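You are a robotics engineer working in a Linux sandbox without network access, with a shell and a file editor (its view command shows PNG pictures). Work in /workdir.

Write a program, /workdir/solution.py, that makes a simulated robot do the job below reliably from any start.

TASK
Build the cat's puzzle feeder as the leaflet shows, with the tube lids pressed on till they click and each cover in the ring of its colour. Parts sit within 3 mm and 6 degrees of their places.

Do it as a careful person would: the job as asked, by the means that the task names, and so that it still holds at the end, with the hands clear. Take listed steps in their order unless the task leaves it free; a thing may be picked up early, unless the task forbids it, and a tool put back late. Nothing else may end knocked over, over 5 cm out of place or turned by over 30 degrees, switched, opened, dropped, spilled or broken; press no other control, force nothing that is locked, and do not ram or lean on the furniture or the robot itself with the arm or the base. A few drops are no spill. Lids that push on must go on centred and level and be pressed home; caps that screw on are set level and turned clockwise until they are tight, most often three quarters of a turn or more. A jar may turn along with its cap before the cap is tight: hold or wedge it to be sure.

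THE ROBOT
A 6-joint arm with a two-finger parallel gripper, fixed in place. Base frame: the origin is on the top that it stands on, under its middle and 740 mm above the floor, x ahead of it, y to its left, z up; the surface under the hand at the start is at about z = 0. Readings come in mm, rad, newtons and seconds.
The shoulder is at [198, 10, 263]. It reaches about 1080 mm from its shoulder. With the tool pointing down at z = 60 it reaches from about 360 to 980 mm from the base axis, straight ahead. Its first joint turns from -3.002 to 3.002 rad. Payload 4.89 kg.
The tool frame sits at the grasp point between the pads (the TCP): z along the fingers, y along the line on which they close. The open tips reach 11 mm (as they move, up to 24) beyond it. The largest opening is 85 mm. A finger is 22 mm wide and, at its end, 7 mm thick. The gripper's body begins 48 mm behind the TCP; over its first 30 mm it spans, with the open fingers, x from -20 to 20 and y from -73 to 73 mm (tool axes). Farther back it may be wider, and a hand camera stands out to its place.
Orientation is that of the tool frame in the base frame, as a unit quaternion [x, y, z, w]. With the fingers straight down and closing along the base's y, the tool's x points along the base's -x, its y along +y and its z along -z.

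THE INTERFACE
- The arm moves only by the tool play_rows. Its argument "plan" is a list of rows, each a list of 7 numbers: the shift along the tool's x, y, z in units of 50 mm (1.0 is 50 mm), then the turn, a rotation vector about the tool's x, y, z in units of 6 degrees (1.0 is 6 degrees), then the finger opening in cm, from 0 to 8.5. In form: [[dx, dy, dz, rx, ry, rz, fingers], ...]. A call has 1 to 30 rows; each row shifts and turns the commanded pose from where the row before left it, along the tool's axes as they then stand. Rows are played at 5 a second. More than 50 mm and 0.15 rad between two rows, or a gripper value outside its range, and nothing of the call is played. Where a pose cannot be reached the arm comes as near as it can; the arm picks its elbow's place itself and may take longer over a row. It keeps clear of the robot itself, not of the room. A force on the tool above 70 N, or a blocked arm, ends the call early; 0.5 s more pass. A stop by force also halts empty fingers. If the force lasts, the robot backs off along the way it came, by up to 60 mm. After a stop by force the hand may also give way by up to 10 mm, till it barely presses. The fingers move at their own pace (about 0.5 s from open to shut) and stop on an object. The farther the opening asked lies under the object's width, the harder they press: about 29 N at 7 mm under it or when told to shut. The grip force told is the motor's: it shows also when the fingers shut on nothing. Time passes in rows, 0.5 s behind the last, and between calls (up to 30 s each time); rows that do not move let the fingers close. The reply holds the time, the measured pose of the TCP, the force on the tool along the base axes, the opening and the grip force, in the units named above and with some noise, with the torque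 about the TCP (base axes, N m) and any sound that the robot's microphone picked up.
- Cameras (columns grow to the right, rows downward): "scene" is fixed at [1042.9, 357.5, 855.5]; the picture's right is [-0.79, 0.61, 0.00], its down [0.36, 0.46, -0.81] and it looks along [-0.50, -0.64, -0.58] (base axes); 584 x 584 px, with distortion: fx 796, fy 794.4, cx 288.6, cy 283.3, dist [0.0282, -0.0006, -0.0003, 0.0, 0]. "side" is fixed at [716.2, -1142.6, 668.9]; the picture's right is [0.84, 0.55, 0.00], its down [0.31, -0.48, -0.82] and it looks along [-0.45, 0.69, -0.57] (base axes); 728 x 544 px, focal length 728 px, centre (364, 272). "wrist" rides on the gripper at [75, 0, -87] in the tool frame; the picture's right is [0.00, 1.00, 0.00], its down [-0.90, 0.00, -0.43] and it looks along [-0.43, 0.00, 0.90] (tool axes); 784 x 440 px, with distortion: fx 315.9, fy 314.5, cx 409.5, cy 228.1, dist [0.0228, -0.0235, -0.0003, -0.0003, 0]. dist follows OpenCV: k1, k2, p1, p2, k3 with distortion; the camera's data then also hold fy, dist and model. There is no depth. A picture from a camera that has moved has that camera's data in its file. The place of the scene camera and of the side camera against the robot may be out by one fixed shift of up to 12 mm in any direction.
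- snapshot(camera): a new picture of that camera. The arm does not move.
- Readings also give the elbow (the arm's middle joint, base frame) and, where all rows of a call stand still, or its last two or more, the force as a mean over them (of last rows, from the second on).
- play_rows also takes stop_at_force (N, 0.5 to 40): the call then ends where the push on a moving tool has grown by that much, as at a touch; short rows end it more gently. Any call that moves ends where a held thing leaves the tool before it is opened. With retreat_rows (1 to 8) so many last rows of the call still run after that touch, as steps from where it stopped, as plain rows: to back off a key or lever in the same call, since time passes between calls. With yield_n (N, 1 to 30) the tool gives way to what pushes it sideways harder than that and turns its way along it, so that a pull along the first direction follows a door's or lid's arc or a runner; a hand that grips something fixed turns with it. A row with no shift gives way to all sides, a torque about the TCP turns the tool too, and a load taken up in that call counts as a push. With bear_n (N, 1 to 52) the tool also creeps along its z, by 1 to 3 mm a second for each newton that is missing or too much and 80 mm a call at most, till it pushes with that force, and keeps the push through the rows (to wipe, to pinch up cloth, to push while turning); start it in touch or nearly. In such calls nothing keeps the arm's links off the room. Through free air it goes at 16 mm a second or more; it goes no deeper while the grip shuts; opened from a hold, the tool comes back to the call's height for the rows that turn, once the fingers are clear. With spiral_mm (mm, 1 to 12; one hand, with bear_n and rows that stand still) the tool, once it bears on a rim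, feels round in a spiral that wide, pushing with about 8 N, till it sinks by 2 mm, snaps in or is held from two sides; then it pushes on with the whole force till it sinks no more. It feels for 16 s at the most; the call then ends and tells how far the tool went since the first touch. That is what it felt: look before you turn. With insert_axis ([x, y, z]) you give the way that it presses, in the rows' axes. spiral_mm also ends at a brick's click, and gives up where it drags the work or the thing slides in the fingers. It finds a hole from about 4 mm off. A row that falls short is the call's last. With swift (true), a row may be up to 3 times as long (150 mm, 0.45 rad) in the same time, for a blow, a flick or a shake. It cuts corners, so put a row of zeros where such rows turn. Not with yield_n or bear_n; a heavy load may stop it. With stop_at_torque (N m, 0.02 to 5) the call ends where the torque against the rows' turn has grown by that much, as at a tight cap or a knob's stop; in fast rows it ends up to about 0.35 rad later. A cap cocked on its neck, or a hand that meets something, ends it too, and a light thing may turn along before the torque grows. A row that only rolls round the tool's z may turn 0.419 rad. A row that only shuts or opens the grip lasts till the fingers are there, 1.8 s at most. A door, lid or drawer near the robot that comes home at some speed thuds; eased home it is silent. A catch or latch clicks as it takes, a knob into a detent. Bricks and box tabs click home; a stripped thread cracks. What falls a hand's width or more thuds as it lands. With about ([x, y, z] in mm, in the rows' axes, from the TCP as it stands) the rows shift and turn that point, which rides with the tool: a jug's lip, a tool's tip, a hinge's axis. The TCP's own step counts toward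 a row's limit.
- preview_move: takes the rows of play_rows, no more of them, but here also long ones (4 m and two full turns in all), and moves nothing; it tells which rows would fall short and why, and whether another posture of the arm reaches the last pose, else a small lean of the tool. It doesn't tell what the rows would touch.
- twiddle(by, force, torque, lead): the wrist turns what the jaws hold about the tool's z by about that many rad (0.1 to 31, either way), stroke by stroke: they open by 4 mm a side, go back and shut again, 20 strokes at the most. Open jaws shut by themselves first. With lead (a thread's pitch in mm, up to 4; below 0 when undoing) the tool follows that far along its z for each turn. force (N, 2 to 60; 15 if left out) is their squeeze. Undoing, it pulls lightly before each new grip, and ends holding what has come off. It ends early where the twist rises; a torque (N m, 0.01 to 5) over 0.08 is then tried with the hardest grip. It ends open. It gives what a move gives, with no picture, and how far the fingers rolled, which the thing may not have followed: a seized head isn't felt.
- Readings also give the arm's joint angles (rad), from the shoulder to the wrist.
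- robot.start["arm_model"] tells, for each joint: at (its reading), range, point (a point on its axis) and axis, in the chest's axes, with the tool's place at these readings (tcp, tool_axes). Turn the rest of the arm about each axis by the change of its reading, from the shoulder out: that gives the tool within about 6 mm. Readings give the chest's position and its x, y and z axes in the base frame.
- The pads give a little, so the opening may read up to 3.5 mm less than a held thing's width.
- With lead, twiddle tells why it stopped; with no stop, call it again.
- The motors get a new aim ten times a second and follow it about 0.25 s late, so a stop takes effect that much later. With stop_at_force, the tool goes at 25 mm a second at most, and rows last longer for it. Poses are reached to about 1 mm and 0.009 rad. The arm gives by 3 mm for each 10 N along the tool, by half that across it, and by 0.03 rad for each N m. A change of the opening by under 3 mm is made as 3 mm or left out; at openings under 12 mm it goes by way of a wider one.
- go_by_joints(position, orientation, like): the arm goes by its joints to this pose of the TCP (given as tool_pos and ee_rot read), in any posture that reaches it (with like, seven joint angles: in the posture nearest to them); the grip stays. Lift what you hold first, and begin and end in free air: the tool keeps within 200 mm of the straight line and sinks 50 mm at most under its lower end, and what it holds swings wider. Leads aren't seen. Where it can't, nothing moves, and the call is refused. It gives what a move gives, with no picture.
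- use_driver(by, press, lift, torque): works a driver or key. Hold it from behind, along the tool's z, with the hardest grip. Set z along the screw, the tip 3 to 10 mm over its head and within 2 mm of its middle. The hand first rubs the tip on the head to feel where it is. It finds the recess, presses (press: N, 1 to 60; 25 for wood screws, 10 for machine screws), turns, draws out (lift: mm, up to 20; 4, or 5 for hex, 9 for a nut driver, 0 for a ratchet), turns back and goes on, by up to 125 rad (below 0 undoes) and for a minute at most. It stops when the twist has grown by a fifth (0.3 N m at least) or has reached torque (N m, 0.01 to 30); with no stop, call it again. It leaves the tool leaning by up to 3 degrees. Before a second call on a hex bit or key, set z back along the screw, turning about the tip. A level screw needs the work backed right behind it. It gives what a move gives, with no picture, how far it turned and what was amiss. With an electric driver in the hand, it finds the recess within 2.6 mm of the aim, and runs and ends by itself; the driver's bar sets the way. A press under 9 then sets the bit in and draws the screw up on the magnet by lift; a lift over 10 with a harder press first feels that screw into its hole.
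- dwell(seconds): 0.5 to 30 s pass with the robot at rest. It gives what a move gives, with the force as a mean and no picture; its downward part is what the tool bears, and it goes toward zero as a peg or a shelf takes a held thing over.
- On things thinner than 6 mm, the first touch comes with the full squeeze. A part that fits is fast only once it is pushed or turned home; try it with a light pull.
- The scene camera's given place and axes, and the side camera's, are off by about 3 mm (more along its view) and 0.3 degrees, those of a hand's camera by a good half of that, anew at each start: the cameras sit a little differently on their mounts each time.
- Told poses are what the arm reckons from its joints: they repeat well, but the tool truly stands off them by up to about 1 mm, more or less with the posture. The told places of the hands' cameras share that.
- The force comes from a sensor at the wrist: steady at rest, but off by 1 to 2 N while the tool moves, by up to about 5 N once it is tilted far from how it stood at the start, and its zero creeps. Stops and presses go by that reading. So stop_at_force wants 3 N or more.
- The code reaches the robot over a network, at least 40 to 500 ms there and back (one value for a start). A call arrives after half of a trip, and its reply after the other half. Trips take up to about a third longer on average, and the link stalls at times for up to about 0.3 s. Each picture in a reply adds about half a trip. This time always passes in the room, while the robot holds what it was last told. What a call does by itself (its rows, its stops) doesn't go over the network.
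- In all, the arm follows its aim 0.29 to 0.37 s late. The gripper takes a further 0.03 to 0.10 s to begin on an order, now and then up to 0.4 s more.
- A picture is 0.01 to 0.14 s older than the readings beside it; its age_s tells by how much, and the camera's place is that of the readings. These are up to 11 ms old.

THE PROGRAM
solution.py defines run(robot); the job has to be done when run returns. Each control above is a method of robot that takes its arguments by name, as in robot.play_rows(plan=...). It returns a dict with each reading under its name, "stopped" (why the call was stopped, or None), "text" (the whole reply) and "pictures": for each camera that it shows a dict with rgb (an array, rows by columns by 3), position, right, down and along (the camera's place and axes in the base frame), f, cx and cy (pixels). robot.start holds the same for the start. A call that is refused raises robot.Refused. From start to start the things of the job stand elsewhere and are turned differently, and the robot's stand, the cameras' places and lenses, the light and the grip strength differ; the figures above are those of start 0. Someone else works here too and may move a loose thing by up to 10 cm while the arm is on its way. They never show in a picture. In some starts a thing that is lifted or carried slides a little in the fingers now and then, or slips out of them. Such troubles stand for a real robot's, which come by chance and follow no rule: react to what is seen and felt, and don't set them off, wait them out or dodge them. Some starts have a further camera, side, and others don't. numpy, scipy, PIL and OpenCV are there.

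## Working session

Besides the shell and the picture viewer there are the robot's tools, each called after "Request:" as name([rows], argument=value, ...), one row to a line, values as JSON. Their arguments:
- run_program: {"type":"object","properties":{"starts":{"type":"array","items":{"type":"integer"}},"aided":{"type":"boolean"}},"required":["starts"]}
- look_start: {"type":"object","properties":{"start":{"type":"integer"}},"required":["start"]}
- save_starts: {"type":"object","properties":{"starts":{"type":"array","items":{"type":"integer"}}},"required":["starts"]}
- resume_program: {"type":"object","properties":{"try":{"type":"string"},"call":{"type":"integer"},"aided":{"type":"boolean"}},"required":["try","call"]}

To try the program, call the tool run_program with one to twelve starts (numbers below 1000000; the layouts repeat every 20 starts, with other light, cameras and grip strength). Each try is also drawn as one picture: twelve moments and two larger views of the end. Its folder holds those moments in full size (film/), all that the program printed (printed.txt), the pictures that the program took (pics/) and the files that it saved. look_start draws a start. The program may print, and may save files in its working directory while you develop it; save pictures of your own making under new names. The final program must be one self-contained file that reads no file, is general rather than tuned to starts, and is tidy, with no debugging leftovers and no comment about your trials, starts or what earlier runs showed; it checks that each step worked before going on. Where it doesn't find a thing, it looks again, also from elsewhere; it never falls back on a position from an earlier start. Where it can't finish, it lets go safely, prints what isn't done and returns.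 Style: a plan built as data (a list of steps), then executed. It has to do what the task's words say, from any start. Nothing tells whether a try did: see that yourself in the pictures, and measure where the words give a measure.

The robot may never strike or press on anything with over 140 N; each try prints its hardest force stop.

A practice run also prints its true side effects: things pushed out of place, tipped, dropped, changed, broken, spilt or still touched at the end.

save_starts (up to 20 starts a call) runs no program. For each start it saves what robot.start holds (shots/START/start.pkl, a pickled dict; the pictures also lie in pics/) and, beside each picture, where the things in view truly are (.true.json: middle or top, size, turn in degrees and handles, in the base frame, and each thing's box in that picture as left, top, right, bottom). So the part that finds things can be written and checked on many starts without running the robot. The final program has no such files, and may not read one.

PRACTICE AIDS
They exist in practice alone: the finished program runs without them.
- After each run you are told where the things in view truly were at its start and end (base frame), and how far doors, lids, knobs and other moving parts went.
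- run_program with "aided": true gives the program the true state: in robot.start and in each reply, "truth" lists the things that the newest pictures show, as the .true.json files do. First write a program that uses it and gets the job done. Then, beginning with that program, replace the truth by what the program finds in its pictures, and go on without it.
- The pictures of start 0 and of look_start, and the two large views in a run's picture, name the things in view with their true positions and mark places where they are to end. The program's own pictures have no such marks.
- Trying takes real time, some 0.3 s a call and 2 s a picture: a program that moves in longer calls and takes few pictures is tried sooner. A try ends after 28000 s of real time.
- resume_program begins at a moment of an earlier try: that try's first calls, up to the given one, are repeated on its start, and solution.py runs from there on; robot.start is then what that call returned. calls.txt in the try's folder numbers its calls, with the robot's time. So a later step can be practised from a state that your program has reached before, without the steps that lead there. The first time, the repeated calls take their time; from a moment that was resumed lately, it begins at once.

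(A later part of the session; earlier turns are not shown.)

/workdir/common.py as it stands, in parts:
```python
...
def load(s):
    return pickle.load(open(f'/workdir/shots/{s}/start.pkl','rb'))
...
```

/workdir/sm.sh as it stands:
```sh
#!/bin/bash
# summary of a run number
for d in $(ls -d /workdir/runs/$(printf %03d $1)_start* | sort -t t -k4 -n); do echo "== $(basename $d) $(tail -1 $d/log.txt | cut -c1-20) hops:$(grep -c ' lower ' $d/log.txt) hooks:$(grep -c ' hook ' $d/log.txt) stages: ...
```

Request:
run_program(starts=[2,6,7,8,9,17], aided=true)

```text
start 2: the program ran to its end; ended at 1123 s after 512 calls; force stops 0; side effects: none; picture: runs/019_start2/film.png
truly, at the start (base frame, mm): puzzle feeder base middle [321.0, -598.0, 12.0], turned 91.0 degrees; bamboo fork middle [134.0, -952.0, 58.0], turned 138.0 degrees; bamboo fork middle [305.0, -915.0, 64.0], turned 90.0 degrees; bamboo fork middle [305.0, -855.0, 64.0], turned 90.0 degrees; bamboo fork middle [224.0, -812.0, 58.0], turned -150.0 degrees; treat tube middle [317.0, -381.0, 45.0], turned 91.0 degrees; treat tube middle [316.0, -293.0, 45.0], turned 91.0 degrees; treat tube middle [246.0, -371.0, 39.0], turned 38.0 degrees; blue well cover middle [557.0, -596.0, 20.0], turned -119.0 degrees; red well cover middle [389.0, -800.0, 26.0], turned 90.0 degrees; green well cover middle [608.0, -783.0, 20.0], turned -68.0 degrees; tube lid middle [452.0, -374.0, 16.0], turned -16.0 degrees; tube lid middle [435.0, -296.0, 19.0], turned -20.0 degrees; tube lid middle [323.0, -156.0, 16.0], turned -156.0 degrees; puzzle feeder leaflet middle [42.0, -587.0, 133.0], turned 85.0 degrees; feeder tube board middle [354.0, -292.0, 6.0], turned 91.0 degrees
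truly, at the end (base frame, mm): puzzle feeder base middle [321.0, -599.0, 12.0], turned 91.0 degrees; bamboo fork middle [280.0, -506.0, 64.0], turned 91.0 degrees; bamboo fork middle [281.0, -568.0, 64.0], turned 91.0 degrees; bamboo fork middle [282.0, -630.0, 64.0], turned 91.0 degrees; bamboo fork middle [282.0, -692.0, 64.0], turned -90.0 degrees; treat tube middle [282.0, -661.0, 93.0], turned 90.0 degrees; treat tube middle [280.0, -538.0, 93.0], turned 91.0 degrees; treat tube middle [282.0, -599.0, 93.0], turned 90.0 degrees; blue well cover middle [364.0, -677.0, 37.0], turned 167.0 degrees; red well cover middle [363.0, -598.0, 37.0], turned 89.0 degrees; green well cover middle [362.0, -520.0, 37.0], turned -110.0 degrees; tube lid middle [282.0, -599.0, 128.0], turned 136.0 degrees; tube lid middle [282.0, -661.0, 128.0], turned -153.0 degrees; tube lid middle [280.0, -538.0, 128.0], turned -1.0 degrees; feeder tube board middle [354.0, -292.0, 6.0], turned 91.0 degrees
the lid slipped out
the fingers did not shut on the lid
the fingers did not shut on the lid
the fingers did not shut on the lid

start 6: the program ran to its end; ended at 844 s after 409 calls; force stops 0; side effects: none; picture: runs/019_start6/film.png
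truly, at the start (base frame, mm): puzzle feeder base middle [340.0, -538.0, 12.0], turned 92.0 degrees; bamboo fork middle [198.0, -885.0, 58.0], turned 38.0 degrees; bamboo fork middle [326.0, -863.0, 64.0], turned 83.0 degrees; bamboo fork middle [333.0, -804.0, 64.0], turned 83.0 degrees; bamboo fork middle [482.0, -653.0, 58.0], turned -149.0 degrees; treat tube middle [537.0, -225.0, 39.0], turned -153.0 degrees; treat tube middle [307.0, -265.0, 45.0], turned 90.0 degrees; treat tube middle [234.0, -264.0, 39.0], turned 141.0 degrees; blue well cover middle [211.0, -609.0, 20.0], turned -1.0 degrees; red well cover middle [423.0, -759.0, 26.0], turned 83.0 degrees; green well cover middle [268.0, -735.0, 22.0], turned 25.0 degrees; tube lid middle [526.0, -353.0, 7.0], turned 4.0 degrees; tube lid middle [380.0, -340.0, 19.0], turned -123.0 degrees; tube lid middle [373.0, -127.0, 15.0], turned -86.0 degrees; feeder tube board middle [345.0, -265.0, 6.0], turned 90.0 degrees
truly, at the end (base frame, mm): 
the lid is not where it was seen
the lid slipped out
no grip on the lid
no grip on the lid
no lid within reach
no lid within reach
ABORT

start 7: the program ran to its end; ended at 704 s after 320 calls; force stops 0; side effects: none; picture: runs/019_start7/film.png
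truly, at the start (base frame, mm): puzzle feeder base middle [334.0, -558.0, 12.0], turned 94.0 degrees; bamboo fork middle [182.0, -838.0, 58.0], turned 23.0 degrees; bamboo fork middle [305.0, -865.0, 64.0], turned 90.0 degrees; bamboo fork middle [305.0, -805.0, 64.0], turned 90.0 degrees; bamboo fork middle [213.0, -630.0, 58.0], turned 1.0 degrees; treat tube middle [479.0, -465.0, 39.0], turned 87.0 degrees; treat tube middle [307.0, -265.0, 45.0], turned 90.0 degrees; treat tube middle [190.0, -229.0, 39.0], turned -32.0 degrees; blue well cover middle [476.0, -791.0, 20.0], turned 49.0 degrees; red well cover middle [389.0, -750.0, 26.0], turned 90.0 degrees; green well cover middle [482.0, -626.0, 20.0], turned 43.0 degrees; tube lid middle [315.0, -369.0, 19.0], turned -132.0 degrees; tube lid middle [371.0, -218.0, 19.0], turned 173.0 degrees; tube lid middle [171.0, -69.0, 7.0], turned 41.0 degrees; puzzle feeder leaflet middle [42.0, -530.0, 133.0], turned 82.0 degrees
truly, at the end (base frame, mm): puzzle feeder base middle [334.0, -558.0, 12.0], turned 94.0 degrees; bamboo fork middle [293.0, -529.0, 64.0], turned 93.0 degrees; bamboo fork middle [289.0, -468.0, 64.0], turned 93.0 degrees; bamboo fork middle [296.0, -591.0, 64.0], turned 94.0 degrees; bamboo fork middle [301.0, -653.0, 64.0], turned 94.0 degrees; treat tube middle [300.0, -621.0, 63.0], turned -20.0 degrees; treat tube middle [520.0, -482.0, 39.0], turned 146.0 degrees; treat tube middle [190.0, -229.0, 39.0], turned -32.0 degrees; blue well cover middle [476.0, -791.0, 20.0], turned 49.0 degrees; red well cover middle [389.0, -750.0, 26.0], turned 90.0 degrees; green well cover middle [482.0, -626.0, 20.0], turned 43.0 degrees; tube lid middle [315.0, -369.0, 19.0], turned -132.0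 degrees; tube lid middle [371.0, -218.0, 19.0], turned 173.0 degrees; tube lid middle [171.0, -69.0, 7.0], turned 41.0 degrees; feeder tube board middle [345.0, -265.0, 6.0], turned 90.0 degrees; feeder fork board middle [345.0, -835.0, 6.0], turned 90.0 degrees
tube 1 is not in its seat
tube 1 does not go in
tube 1 does not go in
tube 1 does not go in
tube 1 does not go in
the tube slipped out
ABORT

start 8: the program ran to its end; ended at 766 s after 414 calls; force stops 0; side effects: none; picture: runs/019_start8/film.png
truly, at the start (base frame, mm): puzzle feeder base middle [341.0, -513.0, 12.0], turned 90.0 degrees; bamboo fork middle [118.0, -883.0, 58.0], turned 146.0 degrees; bamboo fork middle [305.0, -815.0, 64.0], turned 90.0 degrees; bamboo fork middle [305.0, -755.0, 64.0], turned 90.0 degrees; bamboo fork middle [193.0, -719.0, 58.0], turned -49.0 degrees; treat tube middle [342.0, -281.0, 45.0], turned 95.0 degrees; treat tube middle [335.0, -193.0, 45.0], turned 95.0 degrees; treat tube middle [327.0, -105.0, 45.0], turned 95.0 degrees; blue well cover middle [282.0, -992.0, 20.0], turned -173.0 degrees; red well cover middle [389.0, -700.0, 26.0], turned 90.0 degrees; green well cover middle [389.0, -870.0, 26.0], turned 90.0 degrees; tube lid middle [484.0, -320.0, 13.0], turned 155.0 degrees; tube lid middle [495.0, -426.0, 7.0], turned -80.0 degrees; tube lid middle [470.0, 7.0, 7.0], turned 66.0 degrees; feeder tube board middle [373.0, -190.0, 6.0], turned 95.0 degrees; puzzle feeder leaflet middle [28.0, -502.0, 133.0], turned 93.0 degrees
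truly, at the end (base frame, mm): puzzle feeder base middle [342.0, -513.0, 12.0], turned 91.0 degrees; bamboo fork middle [301.0, -421.0, 64.0], turned 91.0 degrees; bamboo fork middle [301.0, -483.0, 64.0], turned 91.0 degrees; bamboo fork middle [303.0, -607.0, 64.0], turned 90.0 degrees; bamboo fork middle [302.0, -545.0, 64.0], turned -89.0 degrees; treat tube middle [303.0, -576.0, 93.0], turned 90.0 degrees; treat tube middle [302.0, -514.0, 93.0], turned 91.0 degrees; treat tube middle [301.0, -452.0, 93.0], turned 91.0 degrees; blue well cover middle [385.0, -591.0, 37.0], turned 142.0 degrees; red well cover middle [384.0, -513.0, 37.0], turned 61.0 degrees; green well cover middle [383.0, -436.0, 37.0], turned 93.0 degrees; tube lid middle [302.0, -514.0, 128.0], turned -83.0 degrees; tube lid middle [303.0, -576.0, 128.0], turned -19.0 degrees; tube lid middle [301.0, -452.0, 128.0], turned 82.0 degrees

start 9: the program ran to its end; ended at 592 s after 299 calls; force stops 0; side effects: cat tube2 is still touched; picture: runs/019_start9/film.png
truly, at the start (base frame, mm): puzzle feeder base middle [322.0, -454.0, 12.0], turned 86.0 degrees; bamboo fork middle [518.0, -856.0, 58.0], turned -135.0 degrees; bamboo fork middle [305.0, -765.0, 64.0], turned 90.0 degrees; bamboo fork middle [305.0, -705.0, 64.0], turned 90.0 degrees; bamboo fork middle [492.0, -595.0, 58.0], turned -46.0 degrees; treat tube middle [545.0, -297.0, 39.0], turned -68.0 degrees; treat tube middle [312.0, -145.0, 45.0], turned 85.0 degrees; treat tube middle [236.0, -165.0, 39.0], turned -10.0 degrees; blue well cover middle [331.0, -937.0, 20.0], turned 92.0 degrees; red well cover middle [389.0, -650.0, 26.0], turned 90.0 degrees; green well cover middle [176.0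, -654.0, 20.0], turned -178.0 degrees; tube lid middle [332.0, -257.0, 19.0], turned -155.0 degrees; tube lid middle [409.0, -212.0, 19.0], turned -108.0 degrees; tube lid middle [377.0, -11.0, 15.0], turned 133.0 degrees; puzzle feeder leaflet middle [23.0, -446.0, 133.0], turned 91.0 degrees; feeder fork board middle [345.0, -735.0, 6.0], turned 90.0 degrees
truly, at the end (base frame, mm): puzzle feeder base middle [322.0, -454.0, 12.0], turned 86.0 degrees; bamboo fork middle [289.0, -358.0, 64.0], turned -95.0 degrees; bamboo fork middle [285.0, -420.0, 64.0], turned 86.0 degrees; bamboo fork middle [280.0, -482.0, 64.0], turned -94.0 degrees; bamboo fork middle [275.0, -544.0, 64.0], turned -94.0 degrees; treat tube middle [277.0, -513.0, 93.0], turned -94.0 degrees; treat tube middle [287.0, -390.0, 93.0], turned 86.0 degrees; treat tube middle [282.0, -451.0, 118.0], turned 77.0 degrees; blue well cover middle [331.0, -937.0, 20.0], turned 92.0 degrees; red well cover middle [389.0, -650.0, 26.0], turned 90.0 degrees; green well cover middle [148.0, -645.0, 20.0], turned 173.0 degrees; tube lid middle [277.0, -513.0, 128.0], turned -101.0 degrees; tube lid middle [410.0, -212.0, 19.0], turned -151.0 degrees; tube lid middle [377.0, -11.0, 15.0], turned 133.0 degrees; puzzle feeder leaflet middle [22.0, -446.0, 133.0], turned 91.0 degrees; feeder fork board middle [345.0, -735.0, 6.0], turned 90.0 degrees
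the fork slipped out
the lid slipped out
no clear way
no clear way
no clear way
no clear way
ABORT

start 17: the program ran to its end; ended at 1160 s after 533 calls; force stops 0; side effects: cat lid2 is still touched; picture: runs/019_start17/film.png
truly, at the start (base frame, mm): puzzle feeder base middle [316.0, -552.0, 12.0], turned 101.0 degrees; bamboo fork middle [171.0, -875.0, 58.0], turned 72.0 degrees; bamboo fork middle [305.0, -865.0, 64.0], turned 90.0 degrees; bamboo fork middle [305.0, -805.0, 64.0], turned 90.0 degrees; bamboo fork middle [139.0, -931.0, 58.0], turned -119.0 degrees; treat tube middle [325.0, -320.0, 45.0], turned 90.0 degrees; treat tube middle [324.0, -232.0, 45.0], turned 90.0 degrees; treat tube middle [192.0, -252.0, 19.0], turned -131.0 degrees; blue well cover middle [503.0, -767.0, 20.0], turned -109.0 degrees; red well cover middle [389.0, -750.0, 26.0], turned 90.0 degrees; green well cover middle [535.0, -913.0, 20.0], turned 156.0 degrees; tube lid middle [485.0, -416.0, 7.0], turned 145.0 degrees; tube lid middle [400.0, -294.0, 19.0], turned -84.0 degrees; tube lid middle [432.0, -82.0, 13.0], turned 134.0 degrees; puzzle feeder leaflet middle [48.0, -573.0, 133.0], turned 98.0 degrees
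truly, at the end (base frame, mm): puzzle feeder base middle [316.0, -552.0, 12.0], turned 101.0 degrees; bamboo fork middle [270.0, -528.0, 64.0], turned 101.0 degrees; bamboo fork middle [283.0, -589.0, 64.0], turned -79.0 degrees; bamboo fork middle [294.0, -650.0, 64.0], turned 101.0 degrees; bamboo fork middle [259.0, -468.0, 64.0], turned -79.0 degrees; treat tube middle [289.0, -620.0, 93.0], turned 101.0 degrees; treat tube middle [277.0, -559.0, 93.0], turned 101.0 degrees; treat tube middle [192.0, -252.0, 19.0], turned -131.0 degrees; blue well cover middle [372.0, -620.0, 37.0], turned -147.0 degrees; red well cover middle [357.0, -544.0, 37.0], turned 6.0 degrees; green well cover middle [343.0, -468.0, 37.0], turned 150.0 degrees; tube lid middle [289.0, -620.0, 128.0], turned 35.0 degrees; tube lid middle [277.0, -559.0, 128.0], turned 63.0 degrees; tube lid middle [290.0, -606.0, 178.0], turned 146.0 degrees; puzzle feeder leaflet middle [48.0, -573.0, 133.0], turned 98.0 degrees; feeder fork board middle [345.0, -835.0, 6.0], turned 90.0 degrees
the fork slipped out
no grip on the tube
no grip on the tube
no tube within reach
no tube within reach
lid 1 does not go in
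ABORT
```

```bash
cd /workdir; ./sm.sh 19 120 12
```

```text
== 019_start17 1160.0  162 p170 END hops:9 hooks:6 stages:4
 166.1   95 p024 TROUBLE the fork slipped out
 292.5  102 p042 in hand 0.72 SLID [-0.52  0.2  12.75] [ 0.11 -0.02 -0.15]
 299.6  103 p043 in hand 0.59 SLID [-0.86  0.16 13.1 ] [0.14 0.09 0.07]
 503.0  117 p073 TROUBLE no grip on the tube
 586.0  127 p088 TROUBLE no grip on the tube
 650.0  134 p101 TROUBLE no tube within reach
 699.9  140 p110 TROUBLE no tube within reach
 878.7  148 p133 in hand 0.66 SLID [ 5.43 -0.03  3.21] [-0.05  0.42 -0.01]
 884.0  148 p134 in hand 0.66 SLID [ 5.42 -0.03  3.31] [-0.06  0.44 -0.07]
1160.0  162 p170 TROUBLE lid 1 does not go in
1160.0  162 p170 ABORT
== 019_start2 1122.3  105 p151 END hops:10 hooks:3 stages:2
 493.5   75 p071 TROUBLE the lid slipped out
 693.4   84 p097 TROUBLE the fingers did not shut on the lid
 753.1   86 p103 TROUBLE the fingers did not shut on the lid
 846.7   90 p113 TROUBLE the fingers did not shut on the lid
== 019_start6  843.7  107 p135 END hops:8 hooks:3 stages:1
 467.3   76 p073 TROUBLE the lid is not where it was seen
 622.0   84 p092 TROUBLE the lid slipped out
 656.1   88 p098 TROUBLE no grip on the lid
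 735.4   95 p113 TROUBLE no grip on the lid
 798.4  102 p126 TROUBLE no lid within reach
 843.7  107 p135 TROUBLE no lid within reach
 843.7  107 p135 ABORT
== 019_start7  703.8  131 p109 END hops:5 hooks:0 stages:4
 308.6   66 p053 TROUBLE tube 1 is not in its seat
 446.8  114 p070 TROUBLE tube 1 does not go in
 468.1  116 p075 in hand 0.46 SLID [ 0.01 -0.42 -0.46] [ 0.15  0.53 -2.32]
 473.9  116 p076 in hand 0.40 SLID [ 0.21 -0.39 -0.61] [ 0.22  0.79 -1.79]
 515.5  118 p080 TROUBLE tube 1 does not go in
 536.6  120 p085 in hand 0.56 SLID [-0.11 -0.1  -0.59] [-0.    0.8   0.54]
 542.2  120 p086 in hand 0.42 SLID [-0.01 -0.29 -0.8 ] [ 0.13  0.9  -1.32]
 583.5  123 p090 TROUBLE tube 1 does not go in
 604.7  125 p095 in hand 0.58 SLID [ 0.05 -0.2  -0.11] [0.35 0.84 0.17]
 610.4  125 p096 in hand 0.49 SLID [ 0.17 -0.19 -0.2 ] [ 0.24  0.95 -0.03]
 649.2  127 p100 TROUBLE tube 1 does not go in
 670.4  129 p105 in hand 0.55 SLID [ 0.29 -0.21 -0.6 ] [0.15 0.67 0.52]
== 019_start8  766.1   90 p116 END hops:14 hooks:3 stages:1
== 019_start9  580.5  100 p095 END hops:7 hooks:1 stages:1
 118.7   53 p018 HEARD thud
 118.7   53 p018 TROUBLE the fork slipped out
 540.5   81 p085 HEARD thud
 540.5   81 p085 TROUBLE the lid slipped out
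 580.5   88 p092 TROUBLE no clear way
 580.5   92 p093 TROUBLE no clear way
 580.5   96 p094 TROUBLE no clear way
 580.5  100 p095 TROUBLE no clear way
 580.5  100 p095 ABORT
```

```bash
cd /workdir; grep -B14 -A12 "lid slipped out" runs/019_start2/log.txt | cut -c1-170; grep -B3 "did not shut" runs/019_start2/log.txt | cut -c1-170
```

```text
 447.3   73 p066 confirms 0.88 1.00
 447.3   73 p066 measure lid(434.9 -295.6 12.1 y-0.0 t0.0 s0.66) lid(434.8 -296.5 12.1 y-0.0 t0.0 s0.81) 2
 447.3   73 p066 grip lid(448.4 -374.2 10.5 y0.4 t28.6 s0.84) lean 28.59 rel 0.00 hold [ 0.   -0.   24.19]
 456.1   73 p066 closed 42.20 [ 0.66 -0.53  0.13]
 458.1   73 p067 in hand 0.72  [ 0.58 -0.11 -0.18] [ 0.02 -0.04  0.06]
 458.1   73 p067 stage at [ 560. -380.    0.] 0.00
 461.4   74 p068 in hand 0.73  [ 0.42 -0.13  0.15] [ 0.01 -0.49  0.06]
 468.3   74 p068 set down 0.39
 480.8   74 p070 measure lid(434.8 -296.5 12.1 y-0.0 t0.0 s0.81) lid(435.5 -296.4 12.7 y-0.0 t0.0 s0.79) 2
 480.8   74 p070 confirms 0.84 1.00
 480.8   75 p070 grip lid(435.5 -296.4 12.7 y-0.0 t0.0 s0.79) lean 0.00 rel 0.00 hold [ 0.   -0.   24.19]
 488.9   75 p070 closed 43.20 [ 0.84 -1.15  0.33]
 490.9   75 p071 in hand 0.69  [ 0.16 -0.09  0.07] [ 0.01 -0.96  0.06]
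 493.5   75 p071 STOPPED stopped in row 5: the held thing left the tool; the commanded pose is now the measured one [ 436.1 -295.7  172.4]
 493.5   75 p071 TROUBLE the lid slipped out
 511.6   75 p075 measure board(353.3 -292.3 -0.6 y90.5 t0.0 s0.52) board(353.9 -292.8 -0.6 y90.8 t0.0 s0.80) 4
 511.6   75 p075 measure lid(322.3 -158.5 11.3 y-0.1 t23.3 s0.72) lid(322.2 -160.0 11.1 y0.4 t28.3 s0.83) 2
 511.6   76 p075 measure lid(559.9 -379.9 0.0 y0.1 t0.0 s0.84) lid(559.9 -379.4 0.7 y0.0 t0.0 s0.83) 2
 511.6   76 p075 found lid lid(426.9 -298.9 12.7 y0.0 t0.5 s0.83)
 511.6   76 p075 STEP lid 1 2
 523.3   77 p077 measure lid(426.9 -298.9 12.7 y0.0 t0.5 s0.83) lid(426.8 -299.1 12.8 y-0.0 t0.0 s0.82) 2
 523.3   77 p077 confirms 0.86 1.00
 523.3   77 p077 grip lid(426.8 -299.1 12.8 y-0.0 t0.0 s0.82) lean 0.00 rel 0.00 hold [ 0.   -0.   24.19]
 530.8   77 p077 closed 44.20 [-0.34 -0.32  0.46]
 532.7   77 p078 in hand 0.74  [-0.16 -0.1   0.16] [-0.01  0.38  0.02]
 541.7   78 p079 in hand 0.69  [-0.5  -0.08  0.73] [-0.02 -0.93  0.02]
 541.7   78 p079 measure tube(281.9 -662.1 54.0 y-89.8 t0.0 s0.48) tube(281.4 -661.9 54.0 y-90.2 t0.0 s0.46) 1
 684.4   84 p097 confirms 0.90 1.00
 684.4   84 p097 grip lid(322.8 -159.1 10.9 y0.2 t28.2 s0.86) lean 21.94 rel 7.50 hold [ 1.04 -0.   24.13]
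 689.9   84 p097 closed 34.90 [ -1.67   0.37 -43.95]
 693.4   84 p097 TROUBLE the fingers did not shut on the lid
--
 744.2   86 p103 confirms 0.90 1.00
 744.2   86 p103 grip lid(322.7 -158.8 10.9 y1.4 t27.5 s0.85) lean 21.34 rel 7.50 hold [ 1.04 -0.   24.13]
 750.0   86 p103 closed 34.90 [ -0.36   0.52 -38.28]
 753.1   86 p103 TROUBLE the fingers did not shut on the lid
--
 836.0   90 p113 confirms 0.85 1.00
 836.0   90 p113 grip lid(540.0 -100.0 0.5 y14.7 t0.0 s0.83) lean 0.00 rel 0.00 hold [ 0.   -0.   24.19]
 843.3   90 p113 closed 33.90 [1.92 0.91 0.46]
 846.7   90 p113 TROUBLE the fingers did not shut on the lid
```

```bash
cd /workdir; cat > cl.py <<'E'
"""cl.py N START T0 T1 : calls of a run between two times"""
import sys,pickle,glob,numpy as np
n,s,t0,t1=map(float,sys.argv[1:5]); C=pickle.load(open(glob.glob(f'runs/{int(n):03d}_start{int(s)}')[0]+'/calls.pkl','rb'))
std=('time_s','tool_pos','ee_rot','ft_','grip_w','finger_f','joint','elbow','chest')
for name,k,aim,o in C:
    if t0<=o['time_s']<=t1:
        extra=[l for l in o['text'].split('\n') if not l.startswith(std)]
        print(o['time_s'],len(k.get('plan',[])),{a:b for a,b in k.items() if a!='plan'},'from',aim[:3,3].round(1),'at',o['tool_pos'],'F',o['ft_force'],'w',o['grip_width'],' | '.join(extra)[:300])
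E
python3 cl.py 19 2 675 694;  python3 cl.py 19 2 825 847; grep -A12 "fingers did not shut" runs/019_start2/log.txt | tail -12 | cut -c1-150
```

```text
675.0 1 {} from [ 277.2 -623.3  249.1] at [278.1, -622.1, 249.1] F [0.4, 0.5, 1.2] w 55.7 mean force: [0.31, 0.46, 1.08]
680.0 18 {} from [ 277.2 -623.3  249.1] at [332.0, -103.3, 165.1] F [-0.5, -0.1, 1.4] w 55.7 
684.4 14 {} from [ 333.3 -104.6  165.3] at [328.3, -132.9, 90.5] F [0.4, -0.2, 0.6] w 55.7 
686.6 2 {} from [ 329.4 -134.2   91.1] at [326.1, -126.9, 88.3] F [0.1, -0.3, 1.0] w 55.7 
688.6 14 {'stop_at_force': 5} from [ 327.2 -127.2   88.6] at [325.0, -131.9, 73.3] F [-0.1, -0.3, 1.6] w 55.7 out of reach, approached as far as the arm can: row 5 (row 5: the arm would meet the robot's body; short by 4.0 mm and 0.0 rad)
689.9 1 {} from [ 323.7 -149.3   32.9] at [325.1, -131.9, 73.3] F [-0.5, 0.3, 1.3] w 34.9 mean force: [-0.42, 0.04, 1.3]
691.3 1 {} from [ 323.7 -149.3   32.9] at [325.1, -131.9, 73.3] F [-0.5, 0.1, 1.3] w 55.7 mean force: [-0.5, 0.19, 1.27]
693.4 5 {} from [ 323.7 -149.3   32.9] at [328.6, -109.7, 128.3] F [0.6, 0.1, 0.0] w 55.7 
825.3 1 {} from [ 546.8 -105.7   24. ] at [547.6, -107.7, 23.9] F [0.3, -0.6, 2.7] w 55.0 mean force: [0.48, -0.48, 2.72]
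827.3 5 {} from [ 546.8 -105.7   24. ] at [553.3, -113.1, 83.6] F [0.0, -0.6, 1.2] w 55.0 
831.5 14 {} from [ 552.5 -111.4   83.5] at [540.5, -101.6, 164.5] F [0.5, -0.3, 1.5] w 55.0 
836.0 14 {} from [539.7 -99.9 164.2] at [540.4, -101.8, 84.2] F [0.0, -0.5, 2.0] w 55.0 
838.2 2 {} from [539.7 -99.9  84.2] at [540.4, -101.8, 84.3] F [0.1, -0.5, 2.2] w 55.0 
842.0 14 {'stop_at_force': 5} from [ 540.  -100.    84.7] at [540.7, -102.0, 24.3] F [-0.7, -0.2, 1.7] w 55.0 
843.3 1 {} from [ 540.  -100.    24.7] at [540.7, -102.0, 24.2] F [-0.3, -0.3, 2.0] w 33.9 mean force: [-0.51, -0.11, 1.92]
844.7 1 {} from [ 540.  -100.    24.7] at [540.7, -102.0, 24.2] F [-0.3, -0.2, 2.0] w 55.0 mean force: [-0.46, -0.11, 1.95]
846.7 5 {} from [ 540.  -100.    24.7] at [540.4, -101.9, 84.3] F [0.3, -0.6, 1.2] w 55.0 
 872.5   92 p117 found lid lid(467.5 -35.9 0.4 y-0.0 t1.1 s0.85)
 872.5   92 p117 STEP lid 3 4
 884.3   92 p119 measure lid(467.5 -35.9 0.4 y-0.0 t1.1 s0.85) lid(467.8 -35.3 0.1 y-0.0 t0.0 s0.83) 2
 884.3   92 p119 confirms 0.84 1.00
 884.3   93 p119 grip lid(467.8 -35.3 0.1 y-0.0 t0.0 s0.83) lean 0.00 rel 0.00 hold [ 0.    0.   24.19]
 891.8   93 p119 closed 44.20 [2.22 0.31 0.01]
 893.8   93 p120 in hand 0.73  [ 0.08 -0.06 -0.25] [ 0.02 -0.19  0.11]
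 905.1   93 p121 in hand 0.58  [-0.06 -0.12 -0.09] [ 0.   -0.54 -0.22]
 905.1   93 p121 measure tube(279.9 -537.5 53.9 y-89.7 t0.0 s0.52) tube(279.9 -537.6 54.0 y-89.9 t0.0 s0.56) 1
 909.3   93 p122 in hand 0.58  [ 0.02 -0.12 -0.23] [ 0.02 -0.65 -0.22]
 909.3   94 p122 measure tube(279.9 -537.6 54.0 y-89.9 t0.0 s0.56) tube(280.0 -537.6 54.0 y-88.1 t0.0 s0.52) 1
 917.6   94 p122 hook 4 [-0.69 -0.14] [ 0.39 -0.07  1.59] [ 0.4 -0.4  4.8] False
```

```bash
cd /workdir; cat > t34.py <<'E'
import sys,pickle,glob,numpy as np
for s in (8,2):
    C=pickle.load(open(glob.glob(f'runs/019_start{s}')[0]+'/calls.pkl','rb')); D=[]; last=None
    for (n,k,aim,o),nx in zip(C,C[1:]):
        if not o.get('stopped') and np.linalg.norm(o['ft_force'])<4: D.append([o['time_s'],*(np.array(o['tool_pos'])-nx[2][:3,3])])
        elif o.get('stopped'): last=o['stopped']
    D=np.array(D)
    for c in np.array_split(D,12): print(s,int(c[0,0]),np.median(c[:,1:],0).round(1),c[:,1:].std(0).round(1),end=' ; ')
    print(last)
E
python3 t34.py; sed -n '/STEP tube 1 1/,/does not go in/p' runs/019_start7/log.txt | cut -c1-165 | head -60
```

```text
8 1 [-0.2  0.3 -0.3] [0.4 0.3 0.3] ; 8 115 [1.  0.2 0.4] [0.4 0.4 0.8] ; 8 155 [ 1.3 -0.8 -0.1] [0.3 0.6 0.5] ; 8 219 [ 1.3 -0.4  0. ] [1.1 0.4 0.5] ; 8 277 [ 0.1 -1.5 -0.1] [0.5 0.5 0.4] ; 8 333 [-0.  -0.2 -0.8] [0.4 0.6 0.6] ; 8 396 [ 0.7 -1.1  0. ] [0.4 0.4 0.7] ; 8 459 [ 1.1 -0.9 -0.2] [0.4 0.4 0.3] ; 8 517 [ 0.8 -1.3 -0.3] [0.4 0.7 0.4] ; 8 576 [-0.9  0.1 -0.1] [0.6 0.4 0.4] ; 8 633 [-0.5 -1.2 -0. ] [0.5 0.2 0.5] ; 8 695 [-0.7 -0.9 -0.1] [0.3 0.5 0.4] ; stopped in row 9: the force on the tool changed by as much as was asked; the commanded pose now lies on the row's line, as far along as the tool got
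2 1 [ 0.2  0.4 -0.2] [0.4 0.4 0.4] ; 2 140 [ 0.6  0.  -0.4] [0.3 0.2 0.7] ; 2 227 [ 0.7  0.9 -0.1] [0.4 0.3 0.3] ; 2 317 [ 1.1  0.7 -0. ] [0.5 0.4 0.3] ; 2 406 [ 0.7  0.5 -0.2] [0.6 0.5 0.4] ; 2 488 [ 0.3  0.1 -0.2] [0.3 0.4 0.3] ; 2 573 [ 0.2  0.9 -0.2] [0.4 0.5 0.4] ; 2 667 [0.  1.2 0.6] [ 1.   7.8 18.7] ; 2 753 [ 0.4 -0.9  0.5] [ 0.6  5.4 12.5] ; 2 843 [ 0.7 -1.4  0.1] [0.3 0.4 0.3] ; 2 936 [ 0.1 -0.1 -0.3] [0.5 0.6 1. ] ; 2 1022 [0.5 0.4 0. ] [0.5 0.9 0.5] ; stopped in row 9: the force on the tool changed by as much as was asked; the commanded pose now lies on the row's line, as far along as the tool got
 255.9   62 p043 STEP tube 1 1
 264.1   63 p045 measure tube(478.5 -465.4 -0.1 y30.5 t0.7 s0.37) tube(479.3 -464.8 -1.7 y38.3 t0.0 s0.39) 2
 264.1   63 p045 confirms 0.43 1.00
 264.1   63 p045 grip tube(479.3 -464.8 -1.7 y38.3 t0.0 s0.39) lean 0.00 rel 0.00 hold [ 0.    0.   78.38]
 271.4   63 p045 closed 38.00 [-0.83 -1.11  0.02]
 273.2   63 p046 in hand 0.42  [ 0.25 -0.3  -1.19] [ 0.21 -0.22 -1.64]
 280.2   64 p047 in hand 0.45  [ 0.92 -0.2  -1.8 ] [ 0.06  0.41 -2.05]
 280.2   64 p047 measure base(334.5 -558.1 0.0 y94.0 t0.1 s0.81) base(333.5 -558.2 0.0 y93.9 t0.1 s0.68) 1
 285.2   64 p048 in hand 0.48  [-3.75 -0.33  2.27] [ 0.18 -4.11 -1.66]
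 285.2   64 p048 measure base(333.5 -558.2 0.0 y93.9 t0.1 s0.68) base(333.9 -558.1 0.0 y94.0 t0.1 s0.57) 1
 290.5   64 p048 lower [0. 0.] [-0.72 -0.51 -2.83] [ 0.4 -2.2  1.5]
 297.6   65 p050 measure base(333.9 -558.1 0.0 y94.0 t0.1 s0.57) base(333.7 -558.0 0.0 y93.9 t0.1 s0.75) 2
 297.6   65 p050 measure tube(297.7 -623.5 54.1 y-85.8 t0.0 s0.39) tube(305.8 -617.9 51.1 y-83.8 t0.0 s0.25) 2
 308.6   66 p053 measure base(333.7 -558.0 0.0 y93.9 t0.1 s0.75) base(333.8 -558.2 -0.0 y93.9 t0.1 s0.80) 3
 308.6   66 p053 measure tube(297.7 -623.5 54.1 y-85.8 t0.0 s0.39) tube(300.1 -619.4 55.3 y-85.9 t0.0 s0.07) 3
 308.6   66 p053 TROUBLE tube 1 is not in its seat
 333.5   67 p057 measure base(333.8 -558.2 -0.0 y93.9 t0.1 s0.80) base(333.7 -558.0 -0.0 y93.9 t0.1 s0.81) 4
 333.5   67 p057 measure green cover(481.8 -626.5 -0.3 y0.4 t0.6 s0.69) green cover(482.2 -625.5 -0.1 y0.4 t0.0 s0.68) 4
 333.5   67 p057 measure red cover(388.3 -750.0 6.4 y-0.7 t0.0 s0.67) red cover(389.1 -750.0 6.0 y-0.7 t0.0 s0.84) 2
 333.5   67 p057 measure blue cover(475.7 -791.5 0.3 y-0.9 t0.4 s0.76) blue cover(476.3 -790.4 -0.4 y-0.9 t0.0 s0.80) 2
 333.5   73 p057 found tube
 333.5   75 p057 audit tube 1 tube(298.3 -620.9 50.9 y96.2 t0.0 s0.22)
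 333.5   77 p057 audit tube 2 tube(294.7 -553.7 60.0 y170.1 t18.3 s0.15)
 333.5   79 p057 audit tube 3 tube(293.1 -504.6 59.1 y170.6 t13.2 s0.19)
 333.5   79 p057 measure fork(300.5 -653.5 6.1 y94.6 t0.0 s0.72) fork(300.6 -653.5 6.3 y93.7 t0.0 s0.69) 4
 333.5   79 p057 in seat fork 1 [-0.06 -0.44  0.18] 0.00 -0.18
 333.5   80 p057 measure fork(295.8 -591.2 6.0 y94.4 t0.0 s0.66) fork(296.1 -591.8 6.2 y93.5 t0.0 s0.58) 4
 333.5   80 p057 in seat fork 2 [-0.25 -0.21  0.14] 0.00 -0.37
 333.5   80 p057 measure fork(291.9 -529.4 5.9 y93.7 t0.0 s0.66) fork(292.0 -529.5 6.2 y94.3 t0.0 s0.50) 3
 333.5   80 p057 in seat fork 3 [ 0.2  -0.36  0.23] 0.01 0.35
 333.5   80 p057 measure fork(287.8 -467.7 5.8 y93.7 t0.0 s0.65) fork(288.0 -467.9 6.0 y93.2 t0.0 s0.64) 4
 333.5   80 p057 in seat fork 4 [-0.06 -0.6   0.2 ] 0.00 -0.75
 383.3   81 p066 measure base(333.7 -558.0 -0.0 y93.9 t0.1 s0.81) base(334.1 -558.8 -0.0 y93.9 t0.1 s0.79) 5
 383.3   81 p066 measure board(343.8 -265.9 -0.6 y90.0 t0.0 s0.80) board(343.3 -266.2 -0.6 y90.1 t0.0 s0.82) 6
 383.3   81 p066 measure board(344.1 -836.7 -0.5 y89.8 t0.0 s0.77) board(344.7 -836.7 -0.5 y90.2 t0.0 s0.83) 6
 383.3   82 p066 measure leaflet(41.7 -530.2 5.3 y82.3 t0.0 s0.67) leaflet(42.2 -531.0 5.3 y82.4 t0.0 s0.74) 3
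 383.3   82 p066 measure green cover(482.2 -625.5 -0.1 y0.4 t0.0 s0.68) green cover(481.8 -626.0 -1.2 y0.4 t0.0 s0.70) 6
 383.3   82 p066 measure red cover(389.1 -750.0 6.0 y-0.7 t0.0 s0.84) red cover(389.1 -751.0 6.7 y-0.7 t0.0 s0.82) 6
 383.3   83 p066 measure blue cover(476.3 -790.4 -0.4 y-0.9 t0.0 s0.80) blue cover(475.9 -791.6 0.0 y-0.9 t0.0 s0.75) 6
 383.3   83 p066 measure lid(370.6 -218.9 12.6 y-0.0 t0.6 s0.86) lid(369.8 -219.1 12.3 y0.0 t0.0 s0.87) 6
 383.3   84 p066 measure lid(314.6 -369.8 12.6 y0.0 t0.1 s0.80) lid(314.1 -370.0 12.4 y0.0 t0.0 s0.82) 6
 383.3   84 p066 measure lid(170.8 -69.5 0.2 y0.0 t1.9 s0.70) lid(170.8 -70.3 0.9 y0.0 t0.0 s0.71) 4
 383.3   85 p066 measure tube(189.4 -231.4 0.9 y-32.5 t1.7 s0.45) tube(189.6 -230.4 -0.0 y-35.6 t0.0 s0.45) 5
 383.3   86 p066 measure tube(306.6 -265.7 6.2 y-15.9 t1.4 s0.43) tube(306.0 -265.8 6.5 y-89.5 t0.0 s0.44) 6
 383.3  111 p066 found tube tube(370.7 17.2 13.6 y173.2 t90.3 s0.46)
 383.3  111 p066 STEP tube 1 2
 422.6  112 p068 measure tube(306.0 -265.8 6.5 y-89.5 t0.0 s0.44) tube(307.0 -265.1 5.5 y-90.0 t0.0 s0.68) 2
 422.6  112 p068 confirms 0.75 0.92
 422.6  112 p068 measure lid(369.8 -219.1 12.3 y0.0 t0.0 s0.87) lid(370.8 -218.4 12.3 y0.1 t0.0 s0.85) 2
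 422.6  112 p068 measure lid(314.1 -370.0 12.4 y0.0 t0.0 s0.82) lid(315.3 -369.5 12.0 y0.0 t0.0 s0.84) 2
 422.6  113 p068 measure tube(189.6 -230.4 -0.0 y-35.6 t0.0 s0.45) tube(189.9 -230.0 0.2 y-31.8 t0.0 s0.55) 2
 422.6  113 p068 grip tube(307.0 -265.1 5.5 y-90.0 t0.0 s0.68) lean 0.00 rel 0.00 hold [ 0.   -0.   78.38]
 430.4  113 p068 closed 38.00 [-0.34  0.47  0.22]
 432.2  113 p069 in hand 0.61  [ 0.   -0.41 -0.13] [0.16 0.26 0.46]
 440.4  114 p070 in hand 0.57  [ 0.23 -0.39 -0.43] [ 0.17  0.35 -0.39]
 440.4  114 p070 measure base(334.1 -558.8 -0.0 y93.9 t0.1 s0.79) base(333.8 -558.2 -0.0 y94.0 t0.1 s0.69) 1
 446.8  114 p070 TROUBLE tube 1 does not go in
```

```bash
cd /workdir; sed -n '/STEP lid 2 1/,$p' runs/019_start9/log.txt | cut -c1-165 | head -40; python3 cl.py 19 9 525 600 | cut -c1-220
```

```text
 519.9   80 p082 STEP lid 2 1
 530.3   81 p084 measure lid(409.2 -211.4 10.8 y-0.0 t0.0 s0.84) lid(408.6 -211.9 10.8 y-0.0 t0.0 s0.79) 2
 530.3   81 p084 confirms 0.94 0.72
 530.3   81 p084 grip lid(408.6 -211.9 10.8 y-0.0 t0.0 s0.79) lean 0.00 rel 0.00 hold [ 0.   -0.   25.69]
 536.6   81 p084 closed 44.00 [ 1.18  0.51 -0.62]
 538.3   81 p085 in hand 0.76  [ 0.59  0.21 -1.69] [-0.   -0.52 -0.19]
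 540.5   81 p085 HEARD thud
 540.5   81 p085 STOPPED stopped in row 6: the held thing left the tool; the commanded pose is now the measured one [ 406.7 -222.7  178.2]
 540.5   81 p085 TROUBLE the lid slipped out
 561.0   81 p089 measure board(349.1 -148.6 0.2 y84.6 t0.0 s0.69) board(349.1 -148.2 0.2 y84.8 t0.0 s0.82) 4
 561.0   82 p089 found lid lid(410.1 -211.9 12.3 y-0.0 t0.2 s0.88)
 561.0   83 p089 measure tube(281.8 -451.8 54.0 y85.7 t0.0 s0.60) tube(282.7 -450.8 54.6 y0.9 t0.0 s0.48) 2
 561.0   83 p089 in seat tube 2 [-0.55 -0.87  0.64] 0.00 -84.96
 561.0   83 p089 measure tube(286.5 -389.6 54.0 y-94.6 t0.0 s0.56) tube(287.7 -389.1 54.6 y-94.0 t0.0 s0.62) 2
 561.0   83 p089 in seat tube 3 [-0.61 -1.32  0.56] 0.00 0.15
 561.0   83 p089 STEP tube 2 2
 571.2   85 p091 measure tube(282.7 -450.8 54.6 y0.9 t0.0 s0.48) tube(281.8 -451.6 52.9 y85.9 t0.0 s0.56) 2
 571.2   85 p091 confirms 0.59 0.84
 571.2   85 p091 grip tube(281.8 -451.6 52.9 y85.9 t0.0 s0.56) lean 0.01 rel 0.00 hold [ 0.   -0.   78.38]
 578.8   85 p091 closed 38.10 [-0.89 -0.05 -0.06]
 580.5   85 p092 in hand 0.43  [ 0.83 -0.2  -1.88] [-0.21  0.93  0.53]
 580.5   88 p092 TROUBLE no clear way
 580.5   88 p092 STEP tube 2 3
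 580.5   89 p093 in hand 0.42  [ 0.81 -0.18 -1.87] [-0.22  0.89  0.59]
 580.5   92 p093 TROUBLE no clear way
 580.5   92 p093 STEP tube 2 4
 580.5   92 p094 in hand 0.42  [ 0.85 -0.22 -1.9 ] [-0.22  0.92  1.22]
 580.5   96 p094 TROUBLE no clear way
 580.5   96 p094 STEP tube 2 5
 580.5   96 p095 in hand 0.42  [ 0.88 -0.23 -1.9 ] [-0.23  0.98  1.78]
 580.5  100 p095 TROUBLE no clear way
 580.5  100 p095 STEP tube 2 6
 580.5  100 p095 ABORT
 580.5  100 p095 END
526.5 18 {} from [ 277.5 -512.6  233.6] at [409.7, -210.8, 177.6] F [-0.4, 0.1, 0.0] w 56.0 
530.3 14 {} from [ 409.2 -211.4  176.5] at [410.4, -211.0, 97.6] F [0.6, 0.9, 0.2] w 56.0 
532.0 2 {} from [ 409.2 -211.4   96.5] at [410.4, -211.0, 97.6] F [0.3, -0.1, 0.2] w 56.0 
535.5 14 {'stop_at_force': 5} from [ 408.6 -211.9   96.5] at [409.7, -211.4, 37.0] F [0.0, 0.5, -0.1] w 56.0 
536.6 1 {} from [ 408.6 -211.9   36.5] at [409.8, -211.4, 37.1] F [0.1, 0.4, 0.7] w 44.0 mean force: [-0.16, 0.52, 0.68]
538.3 5 {} from [ 408.6 -211.9   36.5] at [409.7, -211.1, 62.3] F [-0.1, 0.7, -0.5] w 44.0 
540.5 17 {} from [ 408.6 -211.9   61.5] at [406.7, -222.7, 178.2] F [0.4, 0.5, -0.4] w 34.7 heard: thud | stopped in row 6: the held thing left the tool; the commanded pose is now the measured one
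541.6 1 {} from [ 406.7 -222.7  178.2] at [406.8, -222.8, 178.0] F [0.7, 0.6, -0.3] w 42.8 mean force: [0.33, 0.58, -0.06]
543.1 4 {} from [ 406.7 -222.7  178.2] at [406.6, -222.5, 238.2] F [-0.5, 0.4, -0.5] w 42.8 
544.7 4 {} from [ 406.7 -222.7  238.2] at [458.2, -167.5, 248.9] F [-0.1, -0.1, 0.0] w 42.8 
548.5 14 {} from [ 458.3 -167.6  249. ] at [358.2, -177.2, 230.9] F [-0.2, 0.3, 0.4] w 42.8 
552.2 14 {} from [ 357.8 -177.   230.9] at [354.8, -277.7, 248.8] F [-0.1, 0.3, 1.0] w 42.8 
559.2 30 {} from [ 355.1 -277.8  249. ] at [458.6, -249.4, 233.7] F [0.3, 0.1, -0.2] w 42.8 
561.0 5 {} from [ 458.8 -248.8  233.5] at [469.9, -244.0, 231.3] F [-0.1, -0.9, 0.0] w 42.8 
564.7 1 {} from [ 470.3 -243.5  230.9] at [469.9, -244.0, 231.3] F [0.0, -0.3, 0.0] w 50.1 mean force: [-0.16, -0.56, 0.03]
567.5 9 {} from [ 470.3 -243.5  230.9] at [281.8, -451.3, 277.9] F [0.4, 0.2, 0.0] w 50.1 
571.2 14 {} from [ 282.7 -450.9  278. ] at [282.1, -451.4, 198.1] F [0.3, -0.3, 0.0] w 50.1 
573.5 3 {} from [ 282.7 -450.9  198. ] at [281.6, -452.3, 191.4] F [0.1, 0.1, -0.2] w 50.1 
577.1 14 {'stop_at_force': 5} from [ 281.8 -451.6  191.2] at [281.8, -452.7, 130.9] F [0.5, 0.2, 0.5] w 50.1 
578.8 1 {} from [ 281.8 -451.6  131.2] at [281.7, -452.5, 131.3] F [0.0, 0.3, 0.6] w 38.1 mean force: [0.16, -0.09, 0.82]
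580.5 5 {} from [ 281.8 -451.6  131.2] at [281.7, -452.4, 156.1] F [-0.4, -0.7, -0.5] w 37.5 
```

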